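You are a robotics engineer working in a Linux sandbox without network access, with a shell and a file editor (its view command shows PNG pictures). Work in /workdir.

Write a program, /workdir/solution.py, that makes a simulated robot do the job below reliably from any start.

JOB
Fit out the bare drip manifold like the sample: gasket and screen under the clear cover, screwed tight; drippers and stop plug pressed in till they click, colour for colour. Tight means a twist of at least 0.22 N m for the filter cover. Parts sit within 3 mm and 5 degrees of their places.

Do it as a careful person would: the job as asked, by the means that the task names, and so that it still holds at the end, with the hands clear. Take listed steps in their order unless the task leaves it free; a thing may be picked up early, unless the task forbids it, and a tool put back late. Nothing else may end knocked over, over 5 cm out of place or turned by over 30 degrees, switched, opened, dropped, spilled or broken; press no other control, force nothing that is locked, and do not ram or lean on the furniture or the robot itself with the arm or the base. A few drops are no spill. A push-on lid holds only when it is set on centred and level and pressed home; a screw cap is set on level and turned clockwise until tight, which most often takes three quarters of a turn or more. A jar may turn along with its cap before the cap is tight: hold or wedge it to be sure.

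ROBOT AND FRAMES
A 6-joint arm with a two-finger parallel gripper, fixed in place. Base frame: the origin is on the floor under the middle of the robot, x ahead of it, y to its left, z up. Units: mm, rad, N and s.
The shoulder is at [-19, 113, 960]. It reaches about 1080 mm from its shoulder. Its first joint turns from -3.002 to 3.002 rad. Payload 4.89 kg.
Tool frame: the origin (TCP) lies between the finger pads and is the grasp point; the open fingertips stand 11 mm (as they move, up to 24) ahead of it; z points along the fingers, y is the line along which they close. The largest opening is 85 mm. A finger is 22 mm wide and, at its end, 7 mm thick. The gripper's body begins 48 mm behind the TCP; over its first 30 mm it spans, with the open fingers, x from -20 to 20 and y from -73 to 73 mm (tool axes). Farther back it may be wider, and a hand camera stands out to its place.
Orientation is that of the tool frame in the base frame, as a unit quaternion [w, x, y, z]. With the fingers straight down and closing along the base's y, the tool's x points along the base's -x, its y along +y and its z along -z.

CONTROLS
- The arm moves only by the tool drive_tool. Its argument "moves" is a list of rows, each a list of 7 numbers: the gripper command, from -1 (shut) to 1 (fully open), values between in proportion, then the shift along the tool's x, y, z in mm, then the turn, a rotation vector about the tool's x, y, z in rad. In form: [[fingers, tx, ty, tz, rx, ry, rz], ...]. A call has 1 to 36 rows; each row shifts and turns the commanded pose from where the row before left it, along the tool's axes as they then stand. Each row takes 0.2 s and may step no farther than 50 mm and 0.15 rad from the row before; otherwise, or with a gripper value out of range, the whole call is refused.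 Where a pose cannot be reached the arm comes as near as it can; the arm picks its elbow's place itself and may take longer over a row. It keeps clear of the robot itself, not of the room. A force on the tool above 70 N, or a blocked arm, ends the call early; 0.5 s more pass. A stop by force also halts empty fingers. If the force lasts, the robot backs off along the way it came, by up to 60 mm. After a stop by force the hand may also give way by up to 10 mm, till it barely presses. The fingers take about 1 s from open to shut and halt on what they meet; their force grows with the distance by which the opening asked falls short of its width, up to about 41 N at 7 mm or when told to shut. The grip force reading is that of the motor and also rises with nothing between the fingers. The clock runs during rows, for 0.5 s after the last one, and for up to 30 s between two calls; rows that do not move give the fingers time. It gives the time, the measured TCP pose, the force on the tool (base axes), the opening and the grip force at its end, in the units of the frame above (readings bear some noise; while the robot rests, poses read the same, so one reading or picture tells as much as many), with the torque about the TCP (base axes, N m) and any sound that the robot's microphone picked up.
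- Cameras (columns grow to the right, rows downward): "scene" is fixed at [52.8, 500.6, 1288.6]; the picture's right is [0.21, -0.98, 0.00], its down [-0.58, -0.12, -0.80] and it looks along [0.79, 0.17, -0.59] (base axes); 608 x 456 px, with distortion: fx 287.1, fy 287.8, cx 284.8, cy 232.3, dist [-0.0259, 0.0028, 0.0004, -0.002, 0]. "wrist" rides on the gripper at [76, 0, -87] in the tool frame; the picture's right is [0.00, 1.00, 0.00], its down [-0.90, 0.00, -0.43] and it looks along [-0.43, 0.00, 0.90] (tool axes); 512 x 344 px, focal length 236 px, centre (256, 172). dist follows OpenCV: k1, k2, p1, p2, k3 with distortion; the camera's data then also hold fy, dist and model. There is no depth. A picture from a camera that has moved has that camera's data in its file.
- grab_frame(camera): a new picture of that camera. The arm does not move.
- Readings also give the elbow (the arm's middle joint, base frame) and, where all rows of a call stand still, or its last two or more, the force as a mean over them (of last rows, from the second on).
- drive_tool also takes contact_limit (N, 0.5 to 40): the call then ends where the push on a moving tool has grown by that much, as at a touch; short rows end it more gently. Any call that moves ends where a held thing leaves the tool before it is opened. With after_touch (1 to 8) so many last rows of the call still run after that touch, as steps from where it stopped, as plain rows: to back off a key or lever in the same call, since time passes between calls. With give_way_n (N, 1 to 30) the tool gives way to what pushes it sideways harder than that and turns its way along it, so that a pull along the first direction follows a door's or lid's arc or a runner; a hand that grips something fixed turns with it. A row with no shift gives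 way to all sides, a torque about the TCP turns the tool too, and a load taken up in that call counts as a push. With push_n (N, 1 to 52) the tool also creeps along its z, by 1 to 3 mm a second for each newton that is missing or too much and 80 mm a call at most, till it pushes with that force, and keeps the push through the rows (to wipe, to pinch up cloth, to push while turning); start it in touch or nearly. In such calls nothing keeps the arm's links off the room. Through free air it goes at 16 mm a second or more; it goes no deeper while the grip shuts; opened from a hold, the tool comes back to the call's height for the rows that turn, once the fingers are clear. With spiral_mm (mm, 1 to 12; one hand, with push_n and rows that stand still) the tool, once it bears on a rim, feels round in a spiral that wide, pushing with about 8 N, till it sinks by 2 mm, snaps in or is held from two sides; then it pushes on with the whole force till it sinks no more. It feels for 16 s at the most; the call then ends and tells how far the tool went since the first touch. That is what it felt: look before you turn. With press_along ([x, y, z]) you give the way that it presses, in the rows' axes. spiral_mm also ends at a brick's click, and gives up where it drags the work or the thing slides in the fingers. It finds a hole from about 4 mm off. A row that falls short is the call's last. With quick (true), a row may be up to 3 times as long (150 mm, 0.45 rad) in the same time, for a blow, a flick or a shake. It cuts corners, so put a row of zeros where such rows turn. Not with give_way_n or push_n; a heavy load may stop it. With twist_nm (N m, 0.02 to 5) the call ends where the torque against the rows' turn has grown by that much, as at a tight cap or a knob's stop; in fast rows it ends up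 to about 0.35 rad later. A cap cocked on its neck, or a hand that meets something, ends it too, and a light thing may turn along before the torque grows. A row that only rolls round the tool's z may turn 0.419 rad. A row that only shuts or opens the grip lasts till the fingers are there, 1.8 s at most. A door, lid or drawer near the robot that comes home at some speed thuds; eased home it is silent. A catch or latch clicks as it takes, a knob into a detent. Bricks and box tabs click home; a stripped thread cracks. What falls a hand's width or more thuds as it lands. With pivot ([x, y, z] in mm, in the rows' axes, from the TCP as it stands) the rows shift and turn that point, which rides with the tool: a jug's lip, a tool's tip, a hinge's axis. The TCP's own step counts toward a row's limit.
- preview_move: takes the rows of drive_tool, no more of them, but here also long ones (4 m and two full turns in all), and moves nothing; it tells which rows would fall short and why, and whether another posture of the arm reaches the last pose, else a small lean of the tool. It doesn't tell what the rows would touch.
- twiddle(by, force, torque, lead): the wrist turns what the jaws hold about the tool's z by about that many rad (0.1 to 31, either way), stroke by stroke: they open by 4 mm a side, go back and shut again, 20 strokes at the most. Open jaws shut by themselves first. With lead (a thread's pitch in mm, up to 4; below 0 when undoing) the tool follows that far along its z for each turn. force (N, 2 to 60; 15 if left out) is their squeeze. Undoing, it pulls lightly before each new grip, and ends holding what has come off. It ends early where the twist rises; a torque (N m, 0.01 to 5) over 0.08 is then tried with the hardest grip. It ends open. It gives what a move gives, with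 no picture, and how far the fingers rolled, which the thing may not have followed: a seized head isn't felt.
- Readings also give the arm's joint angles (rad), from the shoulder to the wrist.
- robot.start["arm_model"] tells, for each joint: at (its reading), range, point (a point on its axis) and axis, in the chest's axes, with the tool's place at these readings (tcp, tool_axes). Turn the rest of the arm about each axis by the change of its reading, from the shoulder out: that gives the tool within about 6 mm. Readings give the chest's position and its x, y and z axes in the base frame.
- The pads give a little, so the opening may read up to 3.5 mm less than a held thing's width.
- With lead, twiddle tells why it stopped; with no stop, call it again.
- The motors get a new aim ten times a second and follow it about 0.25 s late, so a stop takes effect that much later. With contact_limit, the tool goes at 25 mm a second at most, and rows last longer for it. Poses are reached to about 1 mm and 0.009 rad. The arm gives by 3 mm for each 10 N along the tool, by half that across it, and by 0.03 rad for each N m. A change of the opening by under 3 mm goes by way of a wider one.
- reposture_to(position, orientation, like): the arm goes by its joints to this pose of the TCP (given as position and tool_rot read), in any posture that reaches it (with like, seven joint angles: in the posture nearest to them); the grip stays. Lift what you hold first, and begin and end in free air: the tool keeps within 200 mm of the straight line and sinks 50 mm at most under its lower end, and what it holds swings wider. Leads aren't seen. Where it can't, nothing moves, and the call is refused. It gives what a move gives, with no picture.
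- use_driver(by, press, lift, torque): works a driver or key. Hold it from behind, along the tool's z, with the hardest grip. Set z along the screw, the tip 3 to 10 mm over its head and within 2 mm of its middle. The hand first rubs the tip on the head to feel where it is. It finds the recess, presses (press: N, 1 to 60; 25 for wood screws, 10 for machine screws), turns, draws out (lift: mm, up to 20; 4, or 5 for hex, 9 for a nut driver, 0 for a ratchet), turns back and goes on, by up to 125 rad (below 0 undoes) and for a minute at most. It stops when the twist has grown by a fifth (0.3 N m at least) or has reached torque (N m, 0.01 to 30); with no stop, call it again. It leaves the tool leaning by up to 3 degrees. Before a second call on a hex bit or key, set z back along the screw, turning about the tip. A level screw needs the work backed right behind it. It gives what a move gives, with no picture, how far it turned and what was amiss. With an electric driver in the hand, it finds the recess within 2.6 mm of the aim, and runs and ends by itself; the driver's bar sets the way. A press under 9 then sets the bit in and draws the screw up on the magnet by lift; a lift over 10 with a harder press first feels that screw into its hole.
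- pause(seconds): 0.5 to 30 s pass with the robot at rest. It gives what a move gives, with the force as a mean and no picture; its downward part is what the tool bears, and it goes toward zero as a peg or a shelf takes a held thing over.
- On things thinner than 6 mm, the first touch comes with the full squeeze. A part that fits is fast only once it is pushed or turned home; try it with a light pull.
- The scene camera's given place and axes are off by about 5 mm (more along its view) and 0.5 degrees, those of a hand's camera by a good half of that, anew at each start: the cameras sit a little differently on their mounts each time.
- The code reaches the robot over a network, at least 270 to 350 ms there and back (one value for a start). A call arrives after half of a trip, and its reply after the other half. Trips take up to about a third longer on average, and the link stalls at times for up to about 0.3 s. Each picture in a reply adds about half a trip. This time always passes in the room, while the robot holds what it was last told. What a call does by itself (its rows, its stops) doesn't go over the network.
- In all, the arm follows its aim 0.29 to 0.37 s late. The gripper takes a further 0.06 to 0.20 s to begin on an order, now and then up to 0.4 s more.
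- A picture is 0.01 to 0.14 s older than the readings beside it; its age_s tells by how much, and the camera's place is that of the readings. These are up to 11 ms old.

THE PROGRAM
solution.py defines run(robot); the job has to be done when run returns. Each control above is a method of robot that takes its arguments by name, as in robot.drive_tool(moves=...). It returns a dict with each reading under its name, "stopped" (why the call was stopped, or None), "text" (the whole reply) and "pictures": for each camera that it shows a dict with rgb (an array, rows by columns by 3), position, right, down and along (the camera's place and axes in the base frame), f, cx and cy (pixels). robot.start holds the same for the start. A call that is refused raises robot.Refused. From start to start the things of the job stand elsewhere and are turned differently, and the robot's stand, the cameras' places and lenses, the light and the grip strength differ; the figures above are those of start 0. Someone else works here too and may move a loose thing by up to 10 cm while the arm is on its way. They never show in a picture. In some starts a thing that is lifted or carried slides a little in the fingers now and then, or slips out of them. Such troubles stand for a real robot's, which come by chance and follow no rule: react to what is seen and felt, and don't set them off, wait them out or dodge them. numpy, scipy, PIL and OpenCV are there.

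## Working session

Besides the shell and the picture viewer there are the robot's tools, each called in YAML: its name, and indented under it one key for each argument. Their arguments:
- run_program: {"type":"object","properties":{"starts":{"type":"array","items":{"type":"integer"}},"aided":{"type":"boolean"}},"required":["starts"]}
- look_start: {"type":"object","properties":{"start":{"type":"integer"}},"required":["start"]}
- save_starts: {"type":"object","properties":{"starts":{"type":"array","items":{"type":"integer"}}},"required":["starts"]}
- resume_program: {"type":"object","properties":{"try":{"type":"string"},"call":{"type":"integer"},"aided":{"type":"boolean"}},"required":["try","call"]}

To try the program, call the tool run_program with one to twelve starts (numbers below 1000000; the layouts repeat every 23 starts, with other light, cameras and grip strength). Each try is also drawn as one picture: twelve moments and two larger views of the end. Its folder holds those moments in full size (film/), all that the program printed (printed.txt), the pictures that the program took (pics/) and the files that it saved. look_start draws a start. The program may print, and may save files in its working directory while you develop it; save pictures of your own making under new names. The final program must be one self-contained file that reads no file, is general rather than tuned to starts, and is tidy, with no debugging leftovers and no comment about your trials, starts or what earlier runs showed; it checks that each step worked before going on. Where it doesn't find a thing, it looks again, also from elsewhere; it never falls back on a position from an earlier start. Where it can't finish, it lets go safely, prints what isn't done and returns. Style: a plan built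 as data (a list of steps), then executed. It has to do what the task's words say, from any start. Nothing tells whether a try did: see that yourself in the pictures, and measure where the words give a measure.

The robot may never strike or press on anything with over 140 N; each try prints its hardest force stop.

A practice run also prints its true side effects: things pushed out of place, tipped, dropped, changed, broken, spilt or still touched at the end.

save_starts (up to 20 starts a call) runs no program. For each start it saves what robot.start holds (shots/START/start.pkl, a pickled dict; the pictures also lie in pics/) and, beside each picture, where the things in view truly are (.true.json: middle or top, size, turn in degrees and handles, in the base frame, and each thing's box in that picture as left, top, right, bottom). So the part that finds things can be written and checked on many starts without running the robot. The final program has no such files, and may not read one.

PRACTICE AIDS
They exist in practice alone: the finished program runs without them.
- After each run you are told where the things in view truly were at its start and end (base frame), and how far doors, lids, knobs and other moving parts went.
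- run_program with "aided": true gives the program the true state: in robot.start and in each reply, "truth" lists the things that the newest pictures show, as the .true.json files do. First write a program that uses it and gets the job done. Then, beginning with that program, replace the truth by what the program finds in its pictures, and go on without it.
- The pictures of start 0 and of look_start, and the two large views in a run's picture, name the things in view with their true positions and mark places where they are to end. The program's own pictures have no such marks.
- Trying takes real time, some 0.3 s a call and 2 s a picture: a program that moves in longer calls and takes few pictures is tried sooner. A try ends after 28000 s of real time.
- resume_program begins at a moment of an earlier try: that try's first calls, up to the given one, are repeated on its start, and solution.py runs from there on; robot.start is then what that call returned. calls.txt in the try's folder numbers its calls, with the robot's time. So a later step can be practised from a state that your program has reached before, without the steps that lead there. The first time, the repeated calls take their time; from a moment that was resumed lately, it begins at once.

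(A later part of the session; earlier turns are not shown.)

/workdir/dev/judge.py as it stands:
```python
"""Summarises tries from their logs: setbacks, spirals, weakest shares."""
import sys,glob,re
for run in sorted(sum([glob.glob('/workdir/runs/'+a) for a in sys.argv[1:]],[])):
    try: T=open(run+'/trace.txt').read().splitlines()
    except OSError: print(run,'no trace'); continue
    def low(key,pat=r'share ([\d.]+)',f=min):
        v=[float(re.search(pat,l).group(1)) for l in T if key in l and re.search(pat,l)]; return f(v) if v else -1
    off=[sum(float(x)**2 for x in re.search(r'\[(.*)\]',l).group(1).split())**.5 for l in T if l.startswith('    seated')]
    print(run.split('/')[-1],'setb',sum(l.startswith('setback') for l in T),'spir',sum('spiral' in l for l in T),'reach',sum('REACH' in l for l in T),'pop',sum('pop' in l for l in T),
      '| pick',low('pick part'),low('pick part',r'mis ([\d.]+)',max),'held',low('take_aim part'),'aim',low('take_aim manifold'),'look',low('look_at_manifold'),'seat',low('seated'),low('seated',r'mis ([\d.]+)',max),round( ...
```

run_program:
  starts: [54,55,56,57,58,59,60,61,62,63,64,65]
  aided: true

```text
start 54: the program crashed; ended at 765 s after 334 calls; force stops 0; side effects: none; picture: runs/020_start54/film.png
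truly, at the start (base frame, mm): bare drip manifold middle [310.0, 722.0, 764.0], turned 45.0 degrees; gasket middle [225.0, 536.0, 754.0], turned -45.0 degrees; filter screen middle [161.0, 614.0, 769.0], turned 29.0 degrees; filter cover middle [46.0, 686.0, 770.0], turned 146.0 degrees; dripper middle [354.0, 650.0, 762.0], turned -44.0 degrees; dripper middle [429.0, 728.0, 762.0], turned -44.0 degrees; stop plug middle [430.0, 911.0, 752.0], turned 100.0 degrees; dripper middle [279.0, 573.0, 762.0], turned -44.0 degrees; dripper middle [371.0, 599.0, 758.0], turned -38.0 degrees; dripper middle [463.0, 763.0, 758.0], turned -99.0 degrees; dripper middle [307.0, 536.0, 758.0], turned -32.0 degrees; plastic plant pot middle [-49.0, 813.0, 785.0], turned -45.0 degrees; mouldy soil block middle [85.0, 750.0, 761.0], turned -25.0 degrees
truly, at the end (base frame, mm): bare drip manifold middle [310.0, 722.0, 764.0], turned 45.0 degrees; gasket middle [249.0, 655.0, 776.0], turned -45.0 degrees; filter screen middle [249.0, 656.0, 803.0], turned 36.0 degrees; filter cover middle [249.0, 656.0, 808.0], turned -28.0 degrees; dripper middle [288.0, 696.0, 782.0], turned -50.0 degrees; dripper middle [305.0, 713.0, 782.0], turned -98.0 degrees; stop plug middle [322.0, 730.0, 776.0], turned 70.0 degrees; dripper middle [339.0, 747.0, 782.0], turned -69.0 degrees; dripper middle [356.0, 763.0, 782.0], turned -50.0 degrees; dripper middle [373.0, 780.0, 782.0], turned -105.0 degrees; dripper middle [390.0, 797.0, 782.0], turned -75.0 degrees; sample drip manifold middle [237.0, 795.0, 789.0], turned 45.0 degrees; dripper holder middle [355.0, 649.0, 747.0], turned 46.0 degrees; mouldy soil block middle [85.0, 750.0, 761.0], turned -25.0 degrees; gasket rest middle [225.0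, 536.0, 746.0], turned 45.0 degrees; vermiculite cup middle [57.0, 905.0, 783.0], turned -45.0 degrees
the manifold is fitted out
t 764.4 pics 61 cpu 64
Traceback (most recent call last):
  File "solution.py", line 1341, in run
    pickle.dump(log, open('log.pkl', 'wb'))
    ~~~~~~~~~~~^^^^^^^^^^^^^^^^^^^^^^^^^^^^
_pickle.PicklingError: Can't pickle <class '<run_path>.Part'>: import of module '<run_path>' failed

start 55: the program crashed; ended at 768 s after 337 calls; force stops 0; side effects: none; picture: runs/020_start55/film.png
truly, at the start (base frame, mm): bare drip manifold middle [689.0, 507.0, 764.0], turned -47.0 degrees; gasket middle [490.0, 580.0, 754.0], turned -141.0 degrees; filter screen middle [522.0, 642.0, 769.0], turned 155.0 degrees; filter cover middle [617.0, 743.0, 770.0], turned -138.0 degrees; dripper middle [635.0, 408.0, 762.0], turned -138.0 degrees; dripper middle [806.0, 315.0, 758.0], turned -10.0 degrees; stop plug middle [856.0, 283.0, 752.0], turned -21.0 degrees; dripper middle [563.0, 488.0, 762.0], turned -138.0 degrees; dripper middle [756.0, 311.0, 758.0], turned 22.0 degrees; dripper middle [638.0, 669.0, 758.0], turned -86.0 degrees; dripper middle [571.0, 604.0, 758.0], turned 94.0 degrees; dripper holder middle [635.0, 408.0, 747.0], turned -48.0 degrees; gasket rest middle [490.0, 580.0, 746.0], turned -51.0 degrees
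truly, at the end (base frame, mm): bare drip manifold middle [688.0, 507.0, 764.0], turned -46.0 degrees; gasket middle [623.0, 569.0, 776.0], turned 59.0 degrees; filter screen middle [624.0, 569.0, 803.0], turned -2.0 degrees; filter cover middle [624.0, 570.0, 808.0], turned 126.0 degrees; dripper middle [662.0, 529.0, 782.0], turned 43.0 degrees; dripper middle [679.0, 512.0, 782.0], turned 27.0 degrees; stop plug middle [696.0, 494.0, 776.0], turned -34.0 degrees; dripper middle [712.0, 477.0, 782.0], turned -94.0 degrees; dripper middle [729.0, 460.0, 782.0], turned -2.0 degrees; dripper middle [746.0, 443.0, 782.0], turned 94.0 degrees; dripper middle [762.0, 425.0, 782.0], turned -122.0 degrees; sample drip manifold middle [760.0, 576.0, 789.0], turned -45.0 degrees; dripper holder middle [635.0, 408.0, 747.0], turned -48.0 degrees; gasket rest middle [490.0, 579.0, 746.0], turned -51.0 degrees; mouldy soil block middle [714.0, 728.0, 761.0], turned -115.0 degrees; vermiculite cup middle [870.0, 757.0, 783.0], turned -135.0 degrees
the manifold is fitted out
t 768.2 pics 60 cpu 65
Traceback (most recent call last):
  File "solution.py", line 1341, in run
    pickle.dump(log, open('log.pkl', 'wb'))
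    ~~~~~~~~~~~^^^^^^^^^^^^^^^^^^^^^^^^^^^^
_pickle.PicklingError: Can't pickle <class '<run_path>.Part'>: import of module '<run_path>' failed

start 56: the program crashed; ended at 784 s after 331 calls; force stops 0; side effects: none; picture: runs/020_start56/film.png
truly, at the start (base frame, mm): bare drip manifold middle [240.0, 793.0, 764.0], turned 45.0 degrees; gasket middle [147.0, 591.0, 754.0], turned -40.0 degrees; filter screen middle [39.0, 760.0, 769.0], turned 62.0 degrees; filter cover middle [81.0, 646.0, 770.0], turned 114.0 degrees; dripper middle [117.0, 699.0, 758.0], turned -164.0 degrees; dripper middle [340.0, 928.0, 758.0], turned -1.0 degrees; stop plug middle [345.0, 779.0, 756.0], turned -38.0 degrees; dripper middle [233.0, 638.0, 762.0], turned -38.0 degrees; dripper middle [278.0, 694.0, 762.0], turned -38.0 degrees; dripper middle [489.0, 886.0, 758.0], turned -9.0 degrees; dripper middle [75.0, 738.0, 758.0], turned 67.0 degrees; gasket rest middle [147.0, 591.0, 746.0], turned 50.0 degrees; mouldy soil block middle [14.0, 820.0, 761.0], turned -25.0 degrees; plastic plant pot middle [-120.0, 884.0, 785.0], turned -45.0 degrees; sample drip manifold middle [166.0, 866.0, 789.0], turned 45.0 degrees; dripper holder middle [300.0, 723.0, 747.0], turned 52.0 degrees
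truly, at the end (base frame, mm): bare drip manifold middle [238.0, 790.0, 764.0], turned 45.0 degrees; gasket middle [177.0, 724.0, 776.0], turned -3.0 degrees; filter screen middle [177.0, 724.0, 803.0], turned 35.0 degrees; filter cover middle [176.0, 725.0, 808.0], turned 105.0 degrees; dripper middle [216.0, 764.0, 782.0], turned 29.0 degrees; dripper middle [233.0, 781.0, 782.0], turned 168.0 degrees; stop plug middle [250.0, 798.0, 776.0], turned -50.0 degrees; dripper middle [267.0, 815.0, 782.0], turned -62.0 degrees; dripper middle [284.0, 832.0, 782.0], turned -25.0 degrees; dripper middle [301.0, 849.0, 782.0], turned 3.0 degrees; dripper middle [318.0, 866.0, 782.0], turned 37.0 degrees; sample drip manifold middle [166.0, 866.0, 789.0], turned 45.0 degrees; dripper holder middle [302.0, 721.0, 747.0], turned 52.0 degrees; mouldy soil block middle [14.0, 820.0, 761.0], turned -25.0 degrees; gasket rest middle [148.0, 591.0, 746.0], turned 50.0 degrees; vermiculite cup middle [-14.0, 976.0, 783.0], turned -45.0 degrees
the manifold is fitted out
t 784.2 pics 60 cpu 64
Traceback (most recent call last):
  File "solution.py", line 1341, in run
    pickle.dump(log, open('log.pkl', 'wb'))
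    ~~~~~~~~~~~^^^^^^^^^^^^^^^^^^^^^^^^^^^^
_pickle.PicklingError: Can't pickle <class '<run_path>.Part'>: import of module '<run_path>' failed

start 57: the program crashed; ended at 834 s after 348 calls; force stops 0; side effects: none; picture: runs/020_start57/film.png
truly, at the start (base frame, mm): bare drip manifold middle [158.0, 837.0, 764.0], turned 45.0 degrees; gasket middle [39.0, 621.0, 754.0], turned -46.0 degrees; filter screen middle [139.0, 649.0, 769.0], turned -60.0 degrees; filter cover middle [-94.0, 743.0, 770.0], turned -45.0 degrees; dripper middle [230.0, 741.0, 758.0], turned -49.0 degrees; dripper middle [316.0, 858.0, 758.0], turned 136.0 degrees; stop plug middle [247.0, 817.0, 756.0], turned -45.0 degrees; dripper middle [120.0, 689.0, 762.0], turned -45.0 degrees; dripper middle [76.0, 671.0, 758.0], turned -51.0 degrees; dripper middle [221.0, 791.0, 762.0], turned -45.0 degrees; dripper middle [145.0, 715.0, 762.0], turned -45.0 degrees
truly, at the end (base frame, mm): bare drip manifold middle [158.0, 837.0, 764.0], turned 45.0 degrees; gasket middle [98.0, 771.0, 776.0], turned 134.0 degrees; filter screen middle [97.0, 771.0, 803.0], turned -85.0 degrees; filter cover middle [97.0, 770.0, 808.0], turned 122.0 degrees; dripper middle [136.0, 810.0, 782.0], turned 120.0 degrees; dripper middle [153.0, 827.0, 782.0], turned 137.0 degrees; stop plug middle [170.0, 844.0, 776.0], turned -63.0 degrees; dripper middle [187.0, 861.0, 782.0], turned -75.0 degrees; dripper middle [204.0, 879.0, 782.0], turned -56.0 degrees; dripper middle [221.0, 896.0, 782.0], turned 135.0 degrees; dripper middle [238.0, 913.0, 782.0], turned -57.0 degrees; sample drip manifold middle [60.0, 902.0, 789.0], turned 45.0 degrees; dripper holder middle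 [196.0, 766.0, 747.0], turned 45.0 degrees; mouldy soil block middle [-92.0, 856.0, 761.0], turned -25.0 degrees; gasket rest middle [39.0, 621.0, 746.0], turned 44.0 degrees; vermiculite cup middle [-120.0, 1011.0, 783.0], turned -45.0 degrees
the manifold is fitted out
t 833.6 pics 65 cpu 70
Traceback (most recent call last):
  File "solution.py", line 1341, in run
    pickle.dump(log, open('log.pkl', 'wb'))
    ~~~~~~~~~~~^^^^^^^^^^^^^^^^^^^^^^^^^^^^
_pickle.PicklingError: Can't pickle <class '<run_path>.Part'>: import of module '<run_path>' failed

start 58: the program crashed; ended at 759 s after 329 calls; force stops 0; side effects: none; picture: runs/020_start58/film.png
truly, at the start (base frame, mm): bare drip manifold middle [488.0, 595.0, 764.0], turned 1.0 degrees; gasket middle [297.0, 503.0, 754.0], turned -93.0 degrees; filter screen middle [361.0, 469.0, 769.0], turned -87.0 degrees; filter cover middle [287.0, 600.0, 770.0], turned -5.0 degrees; dripper middle [735.0, 525.0, 758.0], turned 41.0 degrees; dripper middle [657.0, 669.0, 758.0], turned -66.0 degrees; stop plug middle [622.0, 474.0, 752.0], turned -130.0 degrees; dripper middle [361.0, 516.0, 762.0], turned -90.0 degrees; dripper middle [651.0, 551.0, 758.0], turned 168.0 degrees; dripper middle [505.0, 515.0, 762.0], turned -90.0 degrees; dripper middle [332.0, 657.0, 758.0], turned 22.0 degrees; dripper holder middle [469.0, 516.0, 747.0], turned 0.0 degrees; gasket rest middle [297.0, 503.0, 746.0], turned -3.0 degrees; sample drip manifold middle [480.0, 695.0, 789.0], turned 0.0 degrees
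truly, at the end (base frame, mm): bare drip manifold middle [487.0, 592.0, 764.0], turned 0.0 degrees; gasket middle [397.0, 589.0, 776.0], turned -71.0 degrees; filter screen middle [397.0, 589.0, 803.0], turned -133.0 degrees; filter cover middle [397.0, 590.0, 808.0], turned -3.0 degrees; dripper middle [453.0, 589.0, 782.0], turned -151.0 degrees; dripper middle [477.0, 589.0, 782.0], turned 126.0 degrees; stop plug middle [501.0, 589.0, 776.0], turned -142.0 degrees; dripper middle [525.0, 589.0, 782.0], turned -127.0 degrees; dripper middle [549.0, 589.0, 782.0], turned 161.0 degrees; dripper middle [573.0, 589.0, 782.0], turned -102.0 degrees; dripper middle [597.0, 589.0, 782.0], turned 28.0 degrees; sample drip manifold middle [480.0, 695.0, 789.0], turned 0.0 degrees; dripper holder middle [469.0, 515.0, 747.0], turned 0.0 degrees; mouldy soil block middle [340.0, 770.0, 761.0], turned -70.0 degrees; gasket rest middle [297.0, 503.0, 746.0], turned -3.0 degrees; vermiculite cup middle [430.0, 900.0, 783.0], turned -90.0 degrees
the manifold is fitted out
t 758.8 pics 60 cpu 64
Traceback (most recent call last):
  File "solution.py", line 1341, in run
    pickle.dump(log, open('log.pkl', 'wb'))
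    ~~~~~~~~~~~^^^^^^^^^^^^^^^^^^^^^^^^^^^^
_pickle.PicklingError: Can't pickle <class '<run_path>.Part'>: import of module '<run_path>' failed

start 59: the program crashed; ended at 772 s after 319 calls; force stops 0; side effects: none; picture: runs/020_start59/film.png
truly, at the start (base frame, mm): bare drip manifold middle [269.0, 646.0, 764.0], turned 92.0 degrees; gasket middle [330.0, 438.0, 754.0], turned 0.0 degrees; filter screen middle [387.0, 441.0, 769.0], turned 79.0 degrees; filter cover middle [83.0, 418.0, 770.0], turned -16.0 degrees; dripper middle [346.0, 821.0, 758.0], turned 31.0 degrees; dripper middle [244.0, 830.0, 758.0], turned -80.0 degrees; stop plug middle [302.0, 852.0, 752.0], turned 143.0 degrees; dripper middle [274.0, 480.0, 758.0], turned -158.0 degrees; dripper middle [347.0, 594.0, 762.0], turned 0.0 degrees; dripper middle [392.0, 709.0, 758.0], turned -168.0 degrees; dripper middle [388.0, 516.0, 758.0], turned -164.0 degrees; gasket rest middle [330.0, 438.0, 746.0], turned 90.0 degrees; dripper holder middle [347.0, 630.0, 747.0], turned 90.0 degrees
truly, at the end (base frame, mm): bare drip manifold middle [268.0, 646.0, 764.0], turned 92.0 degrees; gasket middle [274.0, 556.0, 776.0], turned 126.0 degrees; filter screen middle [275.0, 556.0, 803.0], turned -168.0 degrees; filter cover middle [274.0, 556.0, 808.0], turned 101.0 degrees; dripper middle [272.0, 612.0, 782.0], turned -149.0 degrees; dripper middle [272.0, 636.0, 782.0], turned -73.0 degrees; stop plug middle [271.0, 660.0, 776.0], turned 155.0 degrees; dripper middle [270.0, 684.0, 782.0], turned -147.0 degrees; dripper middle [269.0, 708.0, 782.0], turned 25.0 degrees; dripper middle [269.0, 732.0, 782.0], turned -156.0 degrees; dripper middle [268.0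, 756.0, 782.0], turned -160.0 degrees; sample drip manifold middle [155.0, 630.0, 789.0], turned 90.0 degrees; dripper holder middle [347.0, 630.0, 747.0], turned 90.0 degrees; mouldy soil block middle [80.0, 490.0, 761.0], turned 20.0 degrees; gasket rest middle [330.0, 438.0, 746.0], turned 90.0 degrees; vermiculite cup middle [-50.0, 580.0, 783.0], turned 0.0 degrees
the manifold is fitted out
t 771.5 pics 60 cpu 65
Traceback (most recent call last):
  File "solution.py", line 1341, in run
    pickle.dump(log, open('log.pkl', 'wb'))
    ~~~~~~~~~~~^^^^^^^^^^^^^^^^^^^^^^^^^^^^
_pickle.PicklingError: Can't pickle <class '<run_path>.Part'>: import of module '<run_path>' failed

start 60: the program crashed; ended at 796 s after 330 calls; force stops 0; side effects: none; picture: runs/020_start60/film.png
truly, at the start (base frame, mm): bare drip manifold middle [397.0, 818.0, 764.0], turned 47.0 degrees; gasket middle [307.0, 603.0, 754.0], turned -49.0 degrees; filter screen middle [196.0, 651.0, 769.0], turned 31.0 degrees; filter cover middle [182.0, 734.0, 770.0], turned 157.0 degrees; dripper middle [592.0, 818.0, 758.0], turned -176.0 degrees; dripper middle [510.0, 802.0, 762.0], turned -46.0 degrees; stop plug middle [484.0, 777.0, 756.0], turned -46.0 degrees; dripper middle [354.0, 653.0, 762.0], turned -46.0 degrees; dripper middle [406.0, 703.0, 762.0], turned -46.0 degrees; dripper middle [458.0, 752.0, 762.0], turned -46.0 degrees; dripper middle [438.0, 668.0, 758.0], turned 58.0 degrees; plastic plant pot middle [21.0, 884.0, 785.0], turned -45.0 degrees
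truly, at the end (base frame, mm): bare drip manifold middle [397.0, 817.0, 764.0], turned 47.0 degrees; gasket middle [338.0, 749.0, 776.0], turned -31.0 degrees; filter screen middle [338.0, 749.0, 803.0], turned 37.0 degrees; filter cover middle [338.0, 749.0, 808.0], turned 144.0 degrees; dripper middle [376.0, 790.0, 782.0], turned -38.0 degrees; dripper middle [392.0, 808.0, 782.0], turned -52.0 degrees; stop plug middle [409.0, 825.0, 776.0], turned -52.0 degrees; dripper middle [425.0, 843.0, 782.0], turned -53.0 degrees; dripper middle [441.0, 860.0, 782.0], turned 170.0 degrees; dripper middle [458.0, 878.0, 782.0], turned -76.0 degrees; dripper middle [474.0, 896.0, 782.0], turned -86.0 degrees; sample drip manifold middle [307.0, 866.0, 789.0], turned 45.0 degrees; dripper holder middle [431.0, 728.0, 747.0], turned 44.0 degrees; mouldy soil block middle [155.0, 820.0, 761.0], turned -25.0 degrees; gasket rest middle [307.0, 603.0, 746.0], turned 41.0 degrees; seed dish middle [226.0, 1103.0, 753.0], turned -45.0 degrees
the manifold is fitted out
t 795.4 pics 60 cpu 68
Traceback (most recent call last):
  File "solution.py", line 1341, in run
    pickle.dump(log, open('log.pkl', 'wb'))
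    ~~~~~~~~~~~^^^^^^^^^^^^^^^^^^^^^^^^^^^^
_pickle.PicklingError: Can't pickle <class '<run_path>.Part'>: import of module '<run_path>' failed

start 61: the program crashed; ended at 796 s after 340 calls; force stops 0; side effects: none; picture: runs/020_start61/film.png
truly, at the start (base frame, mm): bare drip manifold middle [275.0, 821.0, 764.0], turned 44.0 degrees; gasket middle [173.0, 648.0, 754.0], turned -42.0 degrees; filter screen middle [99.0, 660.0, 769.0], turned -138.0 degrees; filter cover middle [82.0, 723.0, 770.0], turned 57.0 degrees; dripper middle [302.0, 672.0, 758.0], turned 56.0 degrees; dripper middle [251.0, 637.0, 758.0], turned -49.0 degrees; dripper middle [286.0, 715.0, 762.0], turned -45.0 degrees; gasket rest middle [173.0, 648.0, 746.0], turned 48.0 degrees
truly, at the end (base frame, mm): bare drip manifold middle [274.0, 820.0, 764.0], turned 44.0 degrees; gasket middle [212.0, 756.0, 776.0], turned -34.0 degrees; filter screen middle [211.0, 756.0, 803.0], turned -147.0 degrees; filter cover middle [212.0, 756.0, 808.0], turned 51.0 degrees; dripper middle [252.0, 794.0, 782.0], turned -51.0 degrees; dripper middle [269.0, 811.0, 782.0], turned 99.0 degrees; stop plug middle [286.0, 828.0, 776.0], turned -68.0 degrees; dripper middle [304.0, 844.0, 782.0], turned 56.0 degrees; dripper middle [321.0, 861.0, 782.0], turned -61.0 degrees; dripper middle [338.0, 878.0, 782.0], turned -45.0 degrees; dripper middle [356.0, 894.0, 782.0], turned 153.0 degrees; sample drip manifold middle [201.0, 902.0, 789.0], turned 45.0 degrees; dripper holder middle [337.0, 766.0, 747.0], turned 45.0 degrees; mouldy soil block middle [49.0, 856.0, 761.0], turned -25.0 degrees; gasket rest middle [173.0, 648.0, 746.0], turned 48.0 degrees;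 vermiculite cup middle [21.0, 1011.0, 783.0], turned -45.0 degrees
the manifold is fitted out
t 795.4 pics 62 cpu 68
Traceback (most recent call last):
  File "solution.py", line 1341, in run
    pickle.dump(log, open('log.pkl', 'wb'))
    ~~~~~~~~~~~^^^^^^^^^^^^^^^^^^^^^^^^^^^^
_pickle.PicklingError: Can't pickle <class '<run_path>.Part'>: import of module '<run_path>' failed

start 62: the program crashed; ended at 768 s after 340 calls; force stops 0; side effects: none; picture: runs/020_start62/film.png
truly, at the start (base frame, mm): bare drip manifold middle [764.0, -73.0, 764.0], turned -41.0 degrees; gasket middle [585.0, -6.0, 754.0], turned -128.0 degrees; filter screen middle [770.0, 247.0, 769.0], turned 125.0 degrees; filter cover middle [624.0, 102.0, 770.0], turned -147.0 degrees; dripper middle [838.0, -275.0, 758.0], turned -17.0 degrees; dripper middle [913.0, -205.0, 758.0], turned 33.0 degrees; stop plug middle [758.0, -180.0, 756.0], turned -135.0 degrees; dripper middle [631.0, -53.0, 762.0], turned -135.0 degrees; dripper middle [682.0, -104.0, 762.0], turned -135.0 degrees; dripper middle [689.0, -177.0, 758.0], turned -51.0 degrees; dripper middle [671.0, 69.0, 758.0], turned -6.0 degrees; dripper holder middle [707.0, -129.0, 747.0], turned -45.0 degrees; gasket rest middle [585.0, -6.0, 746.0], turned -38.0 degrees; sample drip manifold middle [831.0, 11.0, 789.0], turned -45.0 degrees; mouldy soil block middle [785.0, 163.0, 761.0], turned -115.0 degrees
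truly, at the end (base frame, mm): bare drip manifold middle [764.0, -73.0, 764.0], turned -41.0 degrees; gasket middle [694.0, -16.0, 776.0], turned -128.0 degrees; filter screen middle [694.0, -16.0, 803.0], turned -177.0 degrees; filter cover middle [694.0, -16.0, 808.0], turned -162.0 degrees; dripper middle [736.0, -53.0, 782.0], turned 150.0 degrees; dripper middle [754.0, -69.0, 782.0], turned 33.0 degrees; stop plug middle [772.0, -84.0, 776.0], turned -141.0 degrees; dripper middle [790.0, -100.0, 782.0], turned -177.0 degrees; dripper middle [808.0, -116.0, 782.0], turned 45.0 degrees; dripper middle [826.0, -132.0, 782.0], turned -64.0 degrees; dripper middle [845.0, -147.0, 782.0], turned -48.0 degrees; sample drip manifold middle [831.0, 11.0, 789.0], turned -45.0 degrees; dripper holder middle [708.0, -128.0, 747.0], turned -45.0 degrees; gasket rest middle [585.0, -6.0, 746.0], turned -38.0 degrees; mouldy soil block middle [785.0, 163.0, 761.0], turned -115.0 degrees; vermiculite cup middle [940.0, 191.0, 783.0], turned -135.0 degrees
the manifold is fitted out
t 767.8 pics 60 cpu 61
Traceback (most recent call last):
  File "solution.py", line 1341, in run
    pickle.dump(log, open('log.pkl', 'wb'))
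    ~~~~~~~~~~~^^^^^^^^^^^^^^^^^^^^^^^^^^^^
_pickle.PicklingError: Can't pickle <class '<run_path>.Part'>: import of module '<run_path>' failed

start 63: the program crashed; ended at 1865 s after 821 calls; force stops 0; side effects: none; picture: runs/020_start63/film.png
truly, at the start (base frame, mm): bare drip manifold middle [386.0, -585.0, 764.0], turned -86.0 degrees; gasket middle [303.0, -379.0, 754.0], turned -174.0 degrees; filter screen middle [389.0, -428.0, 769.0], turned -121.0 degrees; filter cover middle [561.0, -346.0, 770.0], turned -154.0 degrees; dripper middle [303.0, -580.0, 762.0], turned 180.0 degrees; dripper middle [283.0, -763.0, 758.0], turned 42.0 degrees; stop plug middle [328.0, -823.0, 752.0], turned 16.0 degrees; dripper middle [303.0, -472.0, 762.0], turned 180.0 degrees; dripper middle [261.0, -518.0, 758.0], turned 88.0 degrees; dripper middle [303.0, -616.0, 762.0], turned 180.0 degrees; dripper middle [303.0, -508.0, 762.0], turned 180.0 degrees; sample drip manifold middle [495.0, -580.0, 789.0], turned -90.0 degrees; gasket rest middle [303.0, -379.0, 746.0], turned -84.0 degrees; dripper holder middle [303.0, -580.0, 747.0], turned -90.0 degrees; mouldy soil block middle [570.0, -440.0, 761.0], turned -160.0 degrees; vermiculite cup middle [700.0, -530.0, 783.0], turned 180.0 degrees
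truly, at the end (base frame, mm): bare drip manifold middle [385.0, -584.0, 764.0], turned -86.0 degrees; gasket middle [377.0, -495.0, 776.0], turned -174.0 degrees; filter screen middle [376.0, -495.0, 803.0], turned -121.0 degrees; filter cover middle [376.0, -495.0, 808.0], turned -160.0 degrees; dripper middle [380.0, -551.0, 782.0], turned 174.0 degrees; dripper middle [382.0, -575.0, 782.0], turned 48.0 degrees; stop plug middle [287.0, -857.0, 748.0], turned -53.0 degrees; dripper middle [385.0, -623.0, 782.0], turned 138.0 degrees; dripper middle [387.0, -646.0, 782.0], turned -98.0 degrees; dripper middle [388.0, -670.0, 782.0], turned -174.0 degrees; dripper middle [390.0, -694.0, 782.0], turned -169.0 degrees; plastic plant pot middle [710.0, -390.0, 785.0], turned 180.0 degrees; mouldy soil block middle [570.0, -440.0, 761.0], turned -160.0 degrees; vermiculite cup middle [700.0, -530.0, 783.0], turned 180.0 degrees; plastic plant pot middle [850.0, -400.0, 785.0], turned 180.0 degrees; sample drip manifold middle [495.0, -580.0, 789.0], turned -90.0 degrees
setback: fit the stop plug: the stop plug is not where it was
setback: fit the stop plug: not found: stop plug
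setback: fit the stop plug: not found: stop plug
setback: fit the stop plug: not found: stop plug
setback: fit the stop plug: not found: stop plug
setback: fit the stop plug: not found: stop plug
not done: fit the stop plug; inspect the ports
t 1864.4 pics 225 cpu 183
Traceback (most recent call last):
  File "solution.py", line 1341, in run
    pickle.dump(log, open('log.pkl', 'wb'))
    ~~~~~~~~~~~^^^^^^^^^^^^^^^^^^^^^^^^^^^^
_pickle.PicklingError: Can't pickle <class '<run_path>.Part'>: import of module '<run_path>' failed

start 64: the program crashed; ended at 732 s after 328 calls; force stops 0; side effects: none; picture: runs/020_start64/film.png
truly, at the start (base frame, mm): bare drip manifold middle [280.0, 687.0, 764.0], turned -1.0 degrees; gasket middle [93.0, 688.0, 754.0], turned -75.0 degrees; filter screen middle [61.0, 612.0, 769.0], turned -163.0 degrees; filter cover middle [110.0, 788.0, 770.0], turned 88.0 degrees; dripper middle [488.0, 703.0, 758.0], turned -137.0 degrees; dripper middle [489.0, 602.0, 758.0], turned 151.0 degrees; stop plug middle [350.0, 612.0, 756.0], turned -90.0 degrees; dripper middle [347.0, 568.0, 758.0], turned 22.0 degrees; dripper middle [449.0, 636.0, 758.0], turned 38.0 degrees; dripper middle [279.0, 562.0, 758.0], turned -24.0 degrees; dripper middle [127.0, 614.0, 758.0], turned 81.0 degrees; dripper holder middle [278.0, 612.0, 747.0], turned 0.0 degrees
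truly, at the end (base frame, mm): bare drip manifold middle [280.0, 687.0, 764.0], turned -1.0 degrees; gasket middle [190.0, 684.0, 776.0], turned -93.0 degrees; filter screen middle [189.0, 684.0, 803.0], turned 34.0 degrees; filter cover middle [190.0, 685.0, 808.0], turned 95.0 degrees; dripper middle [246.0, 684.0, 782.0], turned 31.0 degrees; dripper middle [270.0, 684.0, 782.0], turned 151.0 degrees; stop plug middle [294.0, 684.0, 776.0], turned -138.0 degrees; dripper middle [318.0, 683.0, 782.0], turned -38.0 degrees; dripper middle [342.0, 683.0, 782.0], turned 44.0 degrees; dripper middle [366.0, 683.0, 782.0], turned -36.0 degrees; dripper middle [390.0, 683.0, 782.0], turned 21.0 degrees; dripper holder middle [278.0, 612.0, 747.0], turned 0.0 degrees; sample drip manifold middle [280.0, 795.0, 789.0], turned 0.0 degrees; gasket rest middle [93.0, 688.0, 746.0], turned 15.0 degrees; mouldy soil block middle [140.0, 870.0, 761.0], turned -70.0 degrees; vermiculite cup middle [230.0, 1000.0, 783.0], turned -90.0 degrees
the manifold is fitted out
t 731.7 pics 62 cpu 65
Traceback (most recent call last):
  File "solution.py", line 1341, in run
    pickle.dump(log, open('log.pkl', 'wb'))
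    ~~~~~~~~~~~^^^^^^^^^^^^^^^^^^^^^^^^^^^^
_pickle.PicklingError: Can't pickle <class '<run_path>.Part'>: import of module '<run_path>' failed

start 65: the program crashed; ended at 777 s after 329 calls; force stops 0; side effects: none; picture: runs/020_start65/film.png
truly, at the start (base frame, mm): bare drip manifold middle [323.0, 736.0, 764.0], turned 45.0 degrees; gasket middle [232.0, 538.0, 754.0], turned -36.0 degrees; filter screen middle [204.0, 617.0, 769.0], turned 25.0 degrees; filter cover middle [30.0, 664.0, 770.0], turned 78.0 degrees; dripper middle [343.0, 579.0, 758.0], turned -53.0 degrees; dripper middle [476.0, 903.0, 758.0], turned 31.0 degrees; stop plug middle [430.0, 856.0, 752.0], turned -160.0 degrees; dripper middle [292.0, 590.0, 762.0], turned -45.0 degrees; dripper middle [385.0, 619.0, 758.0], turned -112.0 degrees; dripper middle [513.0, 792.0, 758.0], turned -47.0 degrees; dripper middle [317.0, 616.0, 762.0], turned -45.0 degrees; gasket rest middle [232.0, 538.0, 746.0], turned 54.0 degrees; dripper holder middle [368.0, 667.0, 747.0], turned 45.0 degrees
truly, at the end (base frame, mm): bare drip manifold middle [323.0, 736.0, 764.0], turned 45.0 degrees; gasket middle [261.0, 671.0, 776.0], turned -48.0 degrees; filter screen middle [261.0, 669.0, 803.0], turned 34.0 degrees; filter cover middle [261.0, 670.0, 808.0], turned 65.0 degrees; dripper middle [301.0, 710.0, 782.0], turned 122.0 degrees; dripper middle [318.0, 726.0, 782.0], turned 139.0 degrees; stop plug middle [335.0, 743.0, 776.0], turned -10.0 degrees; dripper middle [352.0, 760.0, 782.0], turned -93.0 degrees; dripper middle [369.0, 777.0, 782.0], turned -119.0 degrees; dripper middle [386.0, 794.0, 782.0], turned 109.0 degrees; dripper middle [403.0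, 811.0, 782.0], turned -75.0 degrees; sample drip manifold middle [237.0, 795.0, 789.0], turned 45.0 degrees; dripper holder middle [368.0, 667.0, 747.0], turned 45.0 degrees; mouldy soil block middle [85.0, 750.0, 761.0], turned -25.0 degrees; gasket rest middle [232.0, 538.0, 746.0], turned 54.0 degrees; vermiculite cup middle [57.0, 905.0, 783.0], turned -45.0 degrees
the manifold is fitted out
t 776.5 pics 60 cpu 65
Traceback (most recent call last):
  File "solution.py", line 1341, in run
    pickle.dump(log, open('log.pkl', 'wb'))
    ~~~~~~~~~~~^^^^^^^^^^^^^^^^^^^^^^^^^^^^
_pickle.PicklingError: Can't pickle <class '<run_path>.Part'>: import of module '<run_path>' failed
```

```bash
cd /workdir; python dev/judge.py '020_*'
```

```text
020_start54 setb 0 spir 0 reach 0 pop 0 | pick 0.72 0.41 held 0.54 aim 0.64 look 0.76 seat 0.51 0.43 1.7 | the manifold is fitted out t 764.4
020_start55 setb 0 spir 1 reach 0 pop 0 | pick 0.81 0.41 held 0.48 aim 0.57 look 0.83 seat 0.61 0.48 2.1 | the manifold is fitted out t 768.2
020_start56 setb 0 spir 2 reach 0 pop 0 | pick 0.79 0.35 held 0.54 aim 0.66 look 0.74 seat 0.47 0.51 2.2 | the manifold is fitted out t 784.2
020_start57 setb 0 spir 0 reach 2 pop 0 | pick 0.84 0.63 held 0.59 aim 0.74 look 0.87 seat 0.72 0.59 1.3 | the manifold is fitted out t 833.6
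020_start58 setb 0 spir 1 reach 0 pop 0 | pick 0.8 0.58 held 0.46 aim 0.66 look 0.75 seat 0.49 0.56 2.0 | the manifold is fitted out t 758.8
020_start59 setb 0 spir 1 reach 0 pop 0 | pick 0.86 0.36 held 0.59 aim 0.63 look 0.76 seat 0.65 0.53 1.5 | the manifold is fitted out t 771.5
020_start60 setb 0 spir 0 reach 0 pop 0 | pick 0.78 0.46 held 0.65 aim 0.8 look 0.87 seat 0.74 0.6 0.8 | the manifold is fitted out t 795.4
020_start61 setb 0 spir 1 reach 0 pop 0 | pick 0.92 0.37 held 0.72 aim 0.76 look 0.85 seat 0.72 0.51 1.0 | the manifold is fitted out t 795.4
020_start62 setb 0 spir 0 reach 0 pop 0 | pick 0.81 0.43 held 0.58 aim 0.64 look 0.78 seat 0.55 0.42 1.3 | the manifold is fitted out t 767.8
020_start63 setb 6 spir 0 reach 0 pop 0 | pick 0.18 3.72 held 0.7 aim 0.72 look 0.86 seat 0.74 0.43 0.8 | not done: fit the stop plug; t 1864.
020_start64 setb 0 spir 0 reach 0 pop 0 | pick 0.84 0.49 held 0.66 aim 0.73 look 0.88 seat 0.72 0.6 1.8 | the manifold is fitted out t 731.7
020_start65 setb 0 spir 1 reach 0 pop 0 | pick 0.77 0.63 held 0.65 aim 0.64 look 0.79 seat 0.58 0.46 1.7 | the manifold is fitted out t 776.5
```

```bash
cd /workdir; ls; wc -l src/*.py; cat build.sh; cat src/t_log.py; cat runs/020_start63/trace.txt | head -150
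```

```text
__pycache__
all.txt
build.sh
dev
pics
runs
shots
solution.py
src
src_old
start0
v
  104 src/p0_base.py
  112 src/p1_cam.py
  248 src/p2_fit.py
  204 src/p3_parts.py
  115 src/p4_arm.py
  496 src/p5_job.py
   19 src/t_collect.py
   62 src/t_log.py
 1360 total
#!/bin/bash
cd /workdir; if [ "$1" = final ]; then cat src/p?_*.py > solution.py; else cat src/p?_*.py src/t_log.py > solution.py; fi; python -m py_compile solution.py && python -m pyflakes solution.py 2>/dev/null; wc -l solution.py


_run = run


def run(robot):
    import pickle, traceback, time
    np.set_printoptions(suppress=True, linewidth=200, precision=2)
    log, G = [], globals()

    class R:
        def __getattr__(s, k):
            v = getattr(robot, k)
            if k in ('start', 'Refused'): return v
            def f(**a):
                r = v(**a)
                log.append(('call', k, a, r))
                st = r.get('stopped')
                if k != 'grab_frame' and (st or r.get('heard') or k == 'twiddle' or 'push_n' in a or 'out of reach' in r['text']):
                    print('    #%d' % sum(e[0] == 'call' for e in log), k, {x: y for x, y in a.items() if x not in ('moves', 'press_along')}, r['position'], r.get('mean force', r['force']), r['gripper_width'], r.get('heard', ''), r.get('fingers rolled', ''), (st or '')[:75], 'REACH ' + r['text'][r['text'].index('out of reach'):][:200] if 'out of reach' in r['text'] else '')
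                return r
            return f
    state = {'in': []}
    def wrap_method(name):
        inner = getattr(Fitter, name)
        def outer(self, *a, **k):
            state['f'] = self
            log.append(('enter', name, [getattr(x, 'name', x) for x in a], k)); state.setdefault('in', []).append(name)
            try: return inner(self, *a, **k)
            finally:
                state['in'].pop()
                log.append(('leave', name, dict(mount=self.mount, bare=self.bare and (self.bare.origin, self.bare.yaw), sample=self.sample and (self.sample.origin, self.sample.yaw), hold=self.hold and (self.hold.part.name, self.hold.pitch, self.hold.foot.copy()), parts=[(p.name, p.foot, p.fitted, p.shade) for p in self.parts])))
        setattr(Fitter, name, outer)
    for name in [n for n in vars(Fitter) if n in ('find_manifold', 'calibrate_camera', 'survey', 'read_sample', 'find_parts', 'pick', 'insert', 'take_aim', 'screw_tight', 'recover', 'out_of_place', 'inspect', 'look_at_manifold', 'take_stock', 'put_back', 'stand_up', 'let_go')]: wrap_method(name)
    for step in SURVEY: step.action = getattr(Fitter, step.action.__name__)
    fu, fm, fn = fit_upright, fit_manifold, fit_near
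    def fit_near2(view, part, foot, *a, **k):
        x, s = fn(view, part, foot, *a, **k)
        print('    %s part d(tool)' % state['in'][-1], (x - foot) @ state['f'].arm.axes, 'share %.2f' % s, 'mis %.2f' % state['f'].mismatch(part, [view], x), 'w', state['f'].arm.width, 'pitch %.0f' % np.degrees(yaw_and_pitch(state['f'].arm.axes)[1]))
        return x, s
    def fit_upright2(views, kind, foot, *a, **k):
        x, s = fu(views, kind, foot, *a, **k)
        if state['in'] and state['in'][-1] == 'out_of_place':
            p = min([p for p in state['f'].parts if p.kind is kind], key=lambda p: flat_distance(state['f'].bare.at(*p.seat), foot))
            print('    seated', p.name.split()[0], x - foot, 'share %.2f' % s, 'mis %.2f' % state['f'].mismatch(p, views, x))
        return x, s
    def fit_manifold2(views, frame, *a, **k):
        x, s = fm(views, frame, *a, **k)
        if state['in'] and state['in'][-1] in ('take_aim', 'look_at_manifold'):
            al = state['f'].hold.part.along if state['f'].hold else 0
            print('    %s manifold d(tool)' % state['in'][-1], (x.at(al) - frame.at(al)) @ state['f'].arm.axes, 'dyaw %.2f share %.2f' % (np.degrees(x.yaw - frame.yaw), s))
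        return x, s
    G['fit_upright'], G['fit_manifold'], G['fit_near'] = fit_upright2, fit_manifold2, fit_near2
    out = open('trace.txt', 'w'); import builtins
    def tee(*a, **k):
        builtins.print(*a, file=out, flush=True)
        if not str(a[0]).startswith(('  ', 'done')): builtins.print(*a)
    G['print'] = tee
    try: _run(R())
    except Exception: print(traceback.format_exc())
    print('t', state['f'].arm.state['t'], 'pics', sum(e[1] == 'grab_frame' for e in log), 'cpu', round(time.process_time()))
    pickle.dump(log, open('log.pkl', 'wb'))
done: find the bare manifold
done: calibrate the hand's camera on it
done: look over the table
done: read the sample
done: find the parts
done: map what stands in the way
    pick part d(tool) [0.28 0.22 0.  ] share 0.99 mis 0.12 w 66.7 pitch 0
    take_aim part d(tool) [-0.23  1.45  0.  ] share 0.91 mis 0.09 w 51.1 pitch -0
    take_aim manifold d(tool) [0.22 0.17 0.  ] dyaw 0.04 share 1.00
    take_aim part d(tool) [-0.21  0.   -0.  ] share 0.95 mis 0.10 w 51.1 pitch 0
    take_aim manifold d(tool) [-0.23 -0.21  0.  ] dyaw -0.04 share 0.95
    #64 drive_tool {'contact_limit': 4} [376.7, -495.3, 795.0] [0.5, 0.4, -0.3] 51.1   stopped in row 11: the force on the tool changed by as much as was asked; t 
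    look_at_manifold manifold d(tool) [-0.26 -0.31 -0.02] dyaw -0.02 share 0.93
    seated gasket [ 0.62 -0.12  0.4 ] share 0.84 mis 0.08
done: fit the gasket
    pick part d(tool) [0.1  0.18 0.  ] share 0.88 mis 0.31 w 37.7 pitch -0
    take_aim part d(tool) [ 0.17  1.68 -0.  ] share 0.77 mis 0.24 w 20.9 pitch -0
    take_aim manifold d(tool) [ 0.21  0.09 -0.  ] dyaw 0.05 share 0.92
    take_aim part d(tool) [-0.22  0.05  0.  ] share 0.74 mis 0.22 w 20.9 pitch -0
    take_aim manifold d(tool) [-0.29  0.18  0.  ] dyaw -0.03 share 0.82
    #98 drive_tool {'contact_limit': 4} [376.2, -495.4, 835.1] [0.2, 0.2, 0.6] 20.9   stopped in row 14: the force on the tool changed by as much as was asked; t 
    look_at_manifold manifold d(tool) [0.14 0.38 0.01] dyaw 0.03 share 0.86
    seated screen [-0.28 -0.26 -0.74] share 0.87 mis 0.38
done: fit the screen
    pick part d(tool) [-0.36  0.01  0.  ] share 0.90 mis 0.49 w 64.2 pitch 0
    take_aim part d(tool) [0.41 1.43 0.01] share 0.82 mis 0.51 w 43.5 pitch -0
    take_aim manifold d(tool) [0.09 0.24 0.  ] dyaw -0.07 share 0.93
    take_aim part d(tool) [0.21 0.08 0.  ] share 0.70 mis 0.49 w 43.5 pitch 0
    take_aim manifold d(tool) [-0.23 -0.21  0.  ] dyaw -0.03 share 0.94
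    #130 drive_tool {'contact_limit': 4} [376.0, -494.5, 838.2] [-0.5, -0.3, -0.9] 43.5   stopped in row 7: the force on the tool changed by as much as was asked; th 
done: fit the cover
    look_at_manifold manifold d(tool) [-0.18  0.63 -0.01] dyaw 0.19 share 0.86
    #146 twiddle {'by': 25, 'force': 25, 'torque': 0.3, 'lead': 2.0} [376.4, -495.2, 834.2] [0.07, -0.29, 0.0] 64.6  18.326  
    #147 twiddle {'by': 25, 'force': 25, 'torque': 0.3, 'lead': 2.0} [376.3, -495.1, 834.7] [0.03, 0.1, 0.16] 65.7  0.489 the twist at the wrist rose to the torque asked for 
    #148 twiddle {'by': 25, 'force': 25, 'torque': 0.3, 'lead': 2.0} [375.6, -495.1, 834.8] [0.05, 0.02, -0.17] 64.3  0.0 the twist at the wrist rose to the torque asked for 
    look_at_manifold manifold d(tool) [ 0.16 -0.05  0.01] dyaw 0.02 share 0.90
    seated cover [-0.21 -0.15 -0.34] share 0.74 mis 0.43
done: screw the cover tight
    pick part d(tool) [ 0.42 -0.09  0.04] share 0.85 mis 0.28 w 28.4 pitch 5
    take_aim part d(tool) [0.22 0.9  0.02] share 0.82 mis 1.09 w 15.9 pitch 5
    take_aim manifold d(tool) [-0.05 -0.58 -0.  ] dyaw -0.03 share 1.00
    take_aim part d(tool) [-0.65  0.14 -0.06] share 0.87 mis 1.09 w 15.9 pitch 5
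    take_aim manifold d(tool) [ 0.43 -0.05  0.04] dyaw -0.02 share 0.77
    #179 drive_tool {'contact_limit': 4} [390.4, -694.0, 800.4] [-0.2, -1.2, 0.4] 15.9 snap  stopped in row 10: the force on the tool changed by as much as was asked; t 
done: fit the dripper of port 7
    pick part d(tool) [ 0.42 -0.18  0.07] share 1.00 mis 0.14 w 28.3 pitch 10
    take_aim part d(tool) [-0.16  1.52 -0.02] share 0.82 mis 0.78 w 15.5 pitch 10
    take_aim manifold d(tool) [-0.3  -0.18 -0.05] dyaw 0.01 share 0.99
    take_aim part d(tool) [-0.36 -0.17 -0.06] share 0.87 mis 0.83 w 15.5 pitch 10
    take_aim manifold d(tool) [ 0.32 -0.13  0.06] dyaw 0.03 share 0.79
    #203 drive_tool {'contact_limit': 4} [388.6, -673.5, 801.6] [-0.9, 0.9, -0.5] 15.5 snap  stopped in row 11: the force on the tool changed by as much as was asked; t 
done: fit the dripper of port 6
    pick part d(tool) [0.51 0.16 0.36] share 1.00 mis 0.22 w 27.9 pitch 35
    take_aim part d(tool) [-1.19 -1.78 -0.83] share 0.91 mis 1.39 w 15.3 pitch 35
    take_aim manifold d(tool) [ 0.37 -0.09  0.25] dyaw -0.04 share 0.91
    take_aim part d(tool) [0.1  0.03 0.07] share 0.87 mis 1.35 w 15.3 pitch 35
    take_aim manifold d(tool) [ 0.02 -0.22  0.01] dyaw -0.01 share 0.89
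    #230 drive_tool {'contact_limit': 4} [386.8, -634.8, 802.8] [0.1, -1.4, 0.4] 15.3 snap  stopped in row 10: the force on the tool changed by as much as was asked; t 
done: fit the dripper of port 5
    pick part d(tool) [-0.66  0.59 -0.  ] share 1.00 mis 0.22 w 27.9 pitch -0
    take_aim part d(tool) [1.19 1.42 0.01] share 0.72 mis 0.88 w 15.6 pitch 0
    take_aim manifold d(tool) [ 0.4 -0.4 -0. ] dyaw -0.06 share 0.95
    take_aim part d(tool) [ 0.38 -0.05  0.  ] share 0.87 mis 0.88 w 15.6 pitch 0
    take_aim manifold d(tool) [0.65 0.01 0.  ] dyaw 0.08 share 0.87
    #252 drive_tool {'contact_limit': 4} [384.9, -622.1, 800.0] [-0.2, -4.4, -2.0] 15.6 snap  stopped in row 10: the force on the tool changed by as much as was asked; t 
done: fit the dripper of port 4
    pick part d(tool) [ 0.3  -0.59 -0.  ] share 0.97 mis 0.13 w 28.1 pitch 0
    take_aim part d(tool) [-0.14  1.87  0.  ] share 0.79 mis 0.95 w 15.6 pitch 0
    take_aim manifold d(tool) [-0.96  0.4  -0.  ] dyaw 0.06 share 0.85
    take_aim part d(tool) [ 0.44 -0.76 -0.  ] share 0.74 mis 0.95 w 15.6 pitch -0
    take_aim manifold d(tool) [ 0.28 -0.61 -0.  ] dyaw 0.05 share 0.72
    #274 drive_tool {'contact_limit': 4} [381.5, -574.8, 801.8] [-0.6, 3.5, -1.4] 15.6   stopped in row 9: the force on the tool changed by as much as was asked; th 
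    #275 drive_tool {'push_n': 7} [381.3, -573.9, 799.3] [-1.08, 6.04, 5.01] 15.6 snap   
done: fit the dripper of port 2
    pick part d(tool) [0.28 0.42 0.05] share 0.90 mis 0.34 w 28.3 pitch 10
    take_aim part d(tool) [0.22 1.5  0.05] share 0.82 mis 0.72 w 15.8 pitch 10
    take_aim manifold d(tool) [0.13 0.46 0.03] dyaw -0.02 share 0.91
    take_aim part d(tool) [0.09 0.28 0.01] share 0.85 mis 0.74 w 15.8 pitch 9
    take_aim manifold d(tool) [-0.22 -0.08 -0.04] dyaw 0.01 share 0.84
    #297 drive_tool {'contact_limit': 4} [380.2, -554.1, 802.4] [1.1, 2.5, -2.3] 15.8 snap  stopped in row 10: the force on the tool changed by as much as was asked; t 
done: fit the dripper of port 1
    pick part d(tool) [-1.32 -4.69  0.03] share 0.18 mis 3.72 w 28.6 pitch -0
setback: fit the stop plug: the stop plug is not where it was
    look_at_manifold manifold d(tool) [-0.31 -0.13 -0.02] dyaw -0.13 share 0.90
setback: fit the stop plug: not found: stop plug
    look_at_manifold manifold d(tool) [-0.02  0.06 -0.  ] dyaw -0.01 share 0.89
setback: fit the stop plug: not found: stop plug
    look_at_manifold manifold d(tool) [ 0.12 -0.2   0.01] dyaw -0.03 share 0.87
setback: fit the stop plug: not found: stop plug
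    look_at_manifold manifold d(tool) [-0.1   0.14 -0.01] dyaw 0.01 share 0.89
setback: fit the stop plug: not found: stop plug
    look_at_manifold manifold d(tool) [ 0.11 -0.01  0.01] dyaw 0.02 share 0.88
setback: fit the stop plug: not found: stop plug
not done: fit the stop plug; inspect the ports
t 1864.4 pics 225 cpu 183
```

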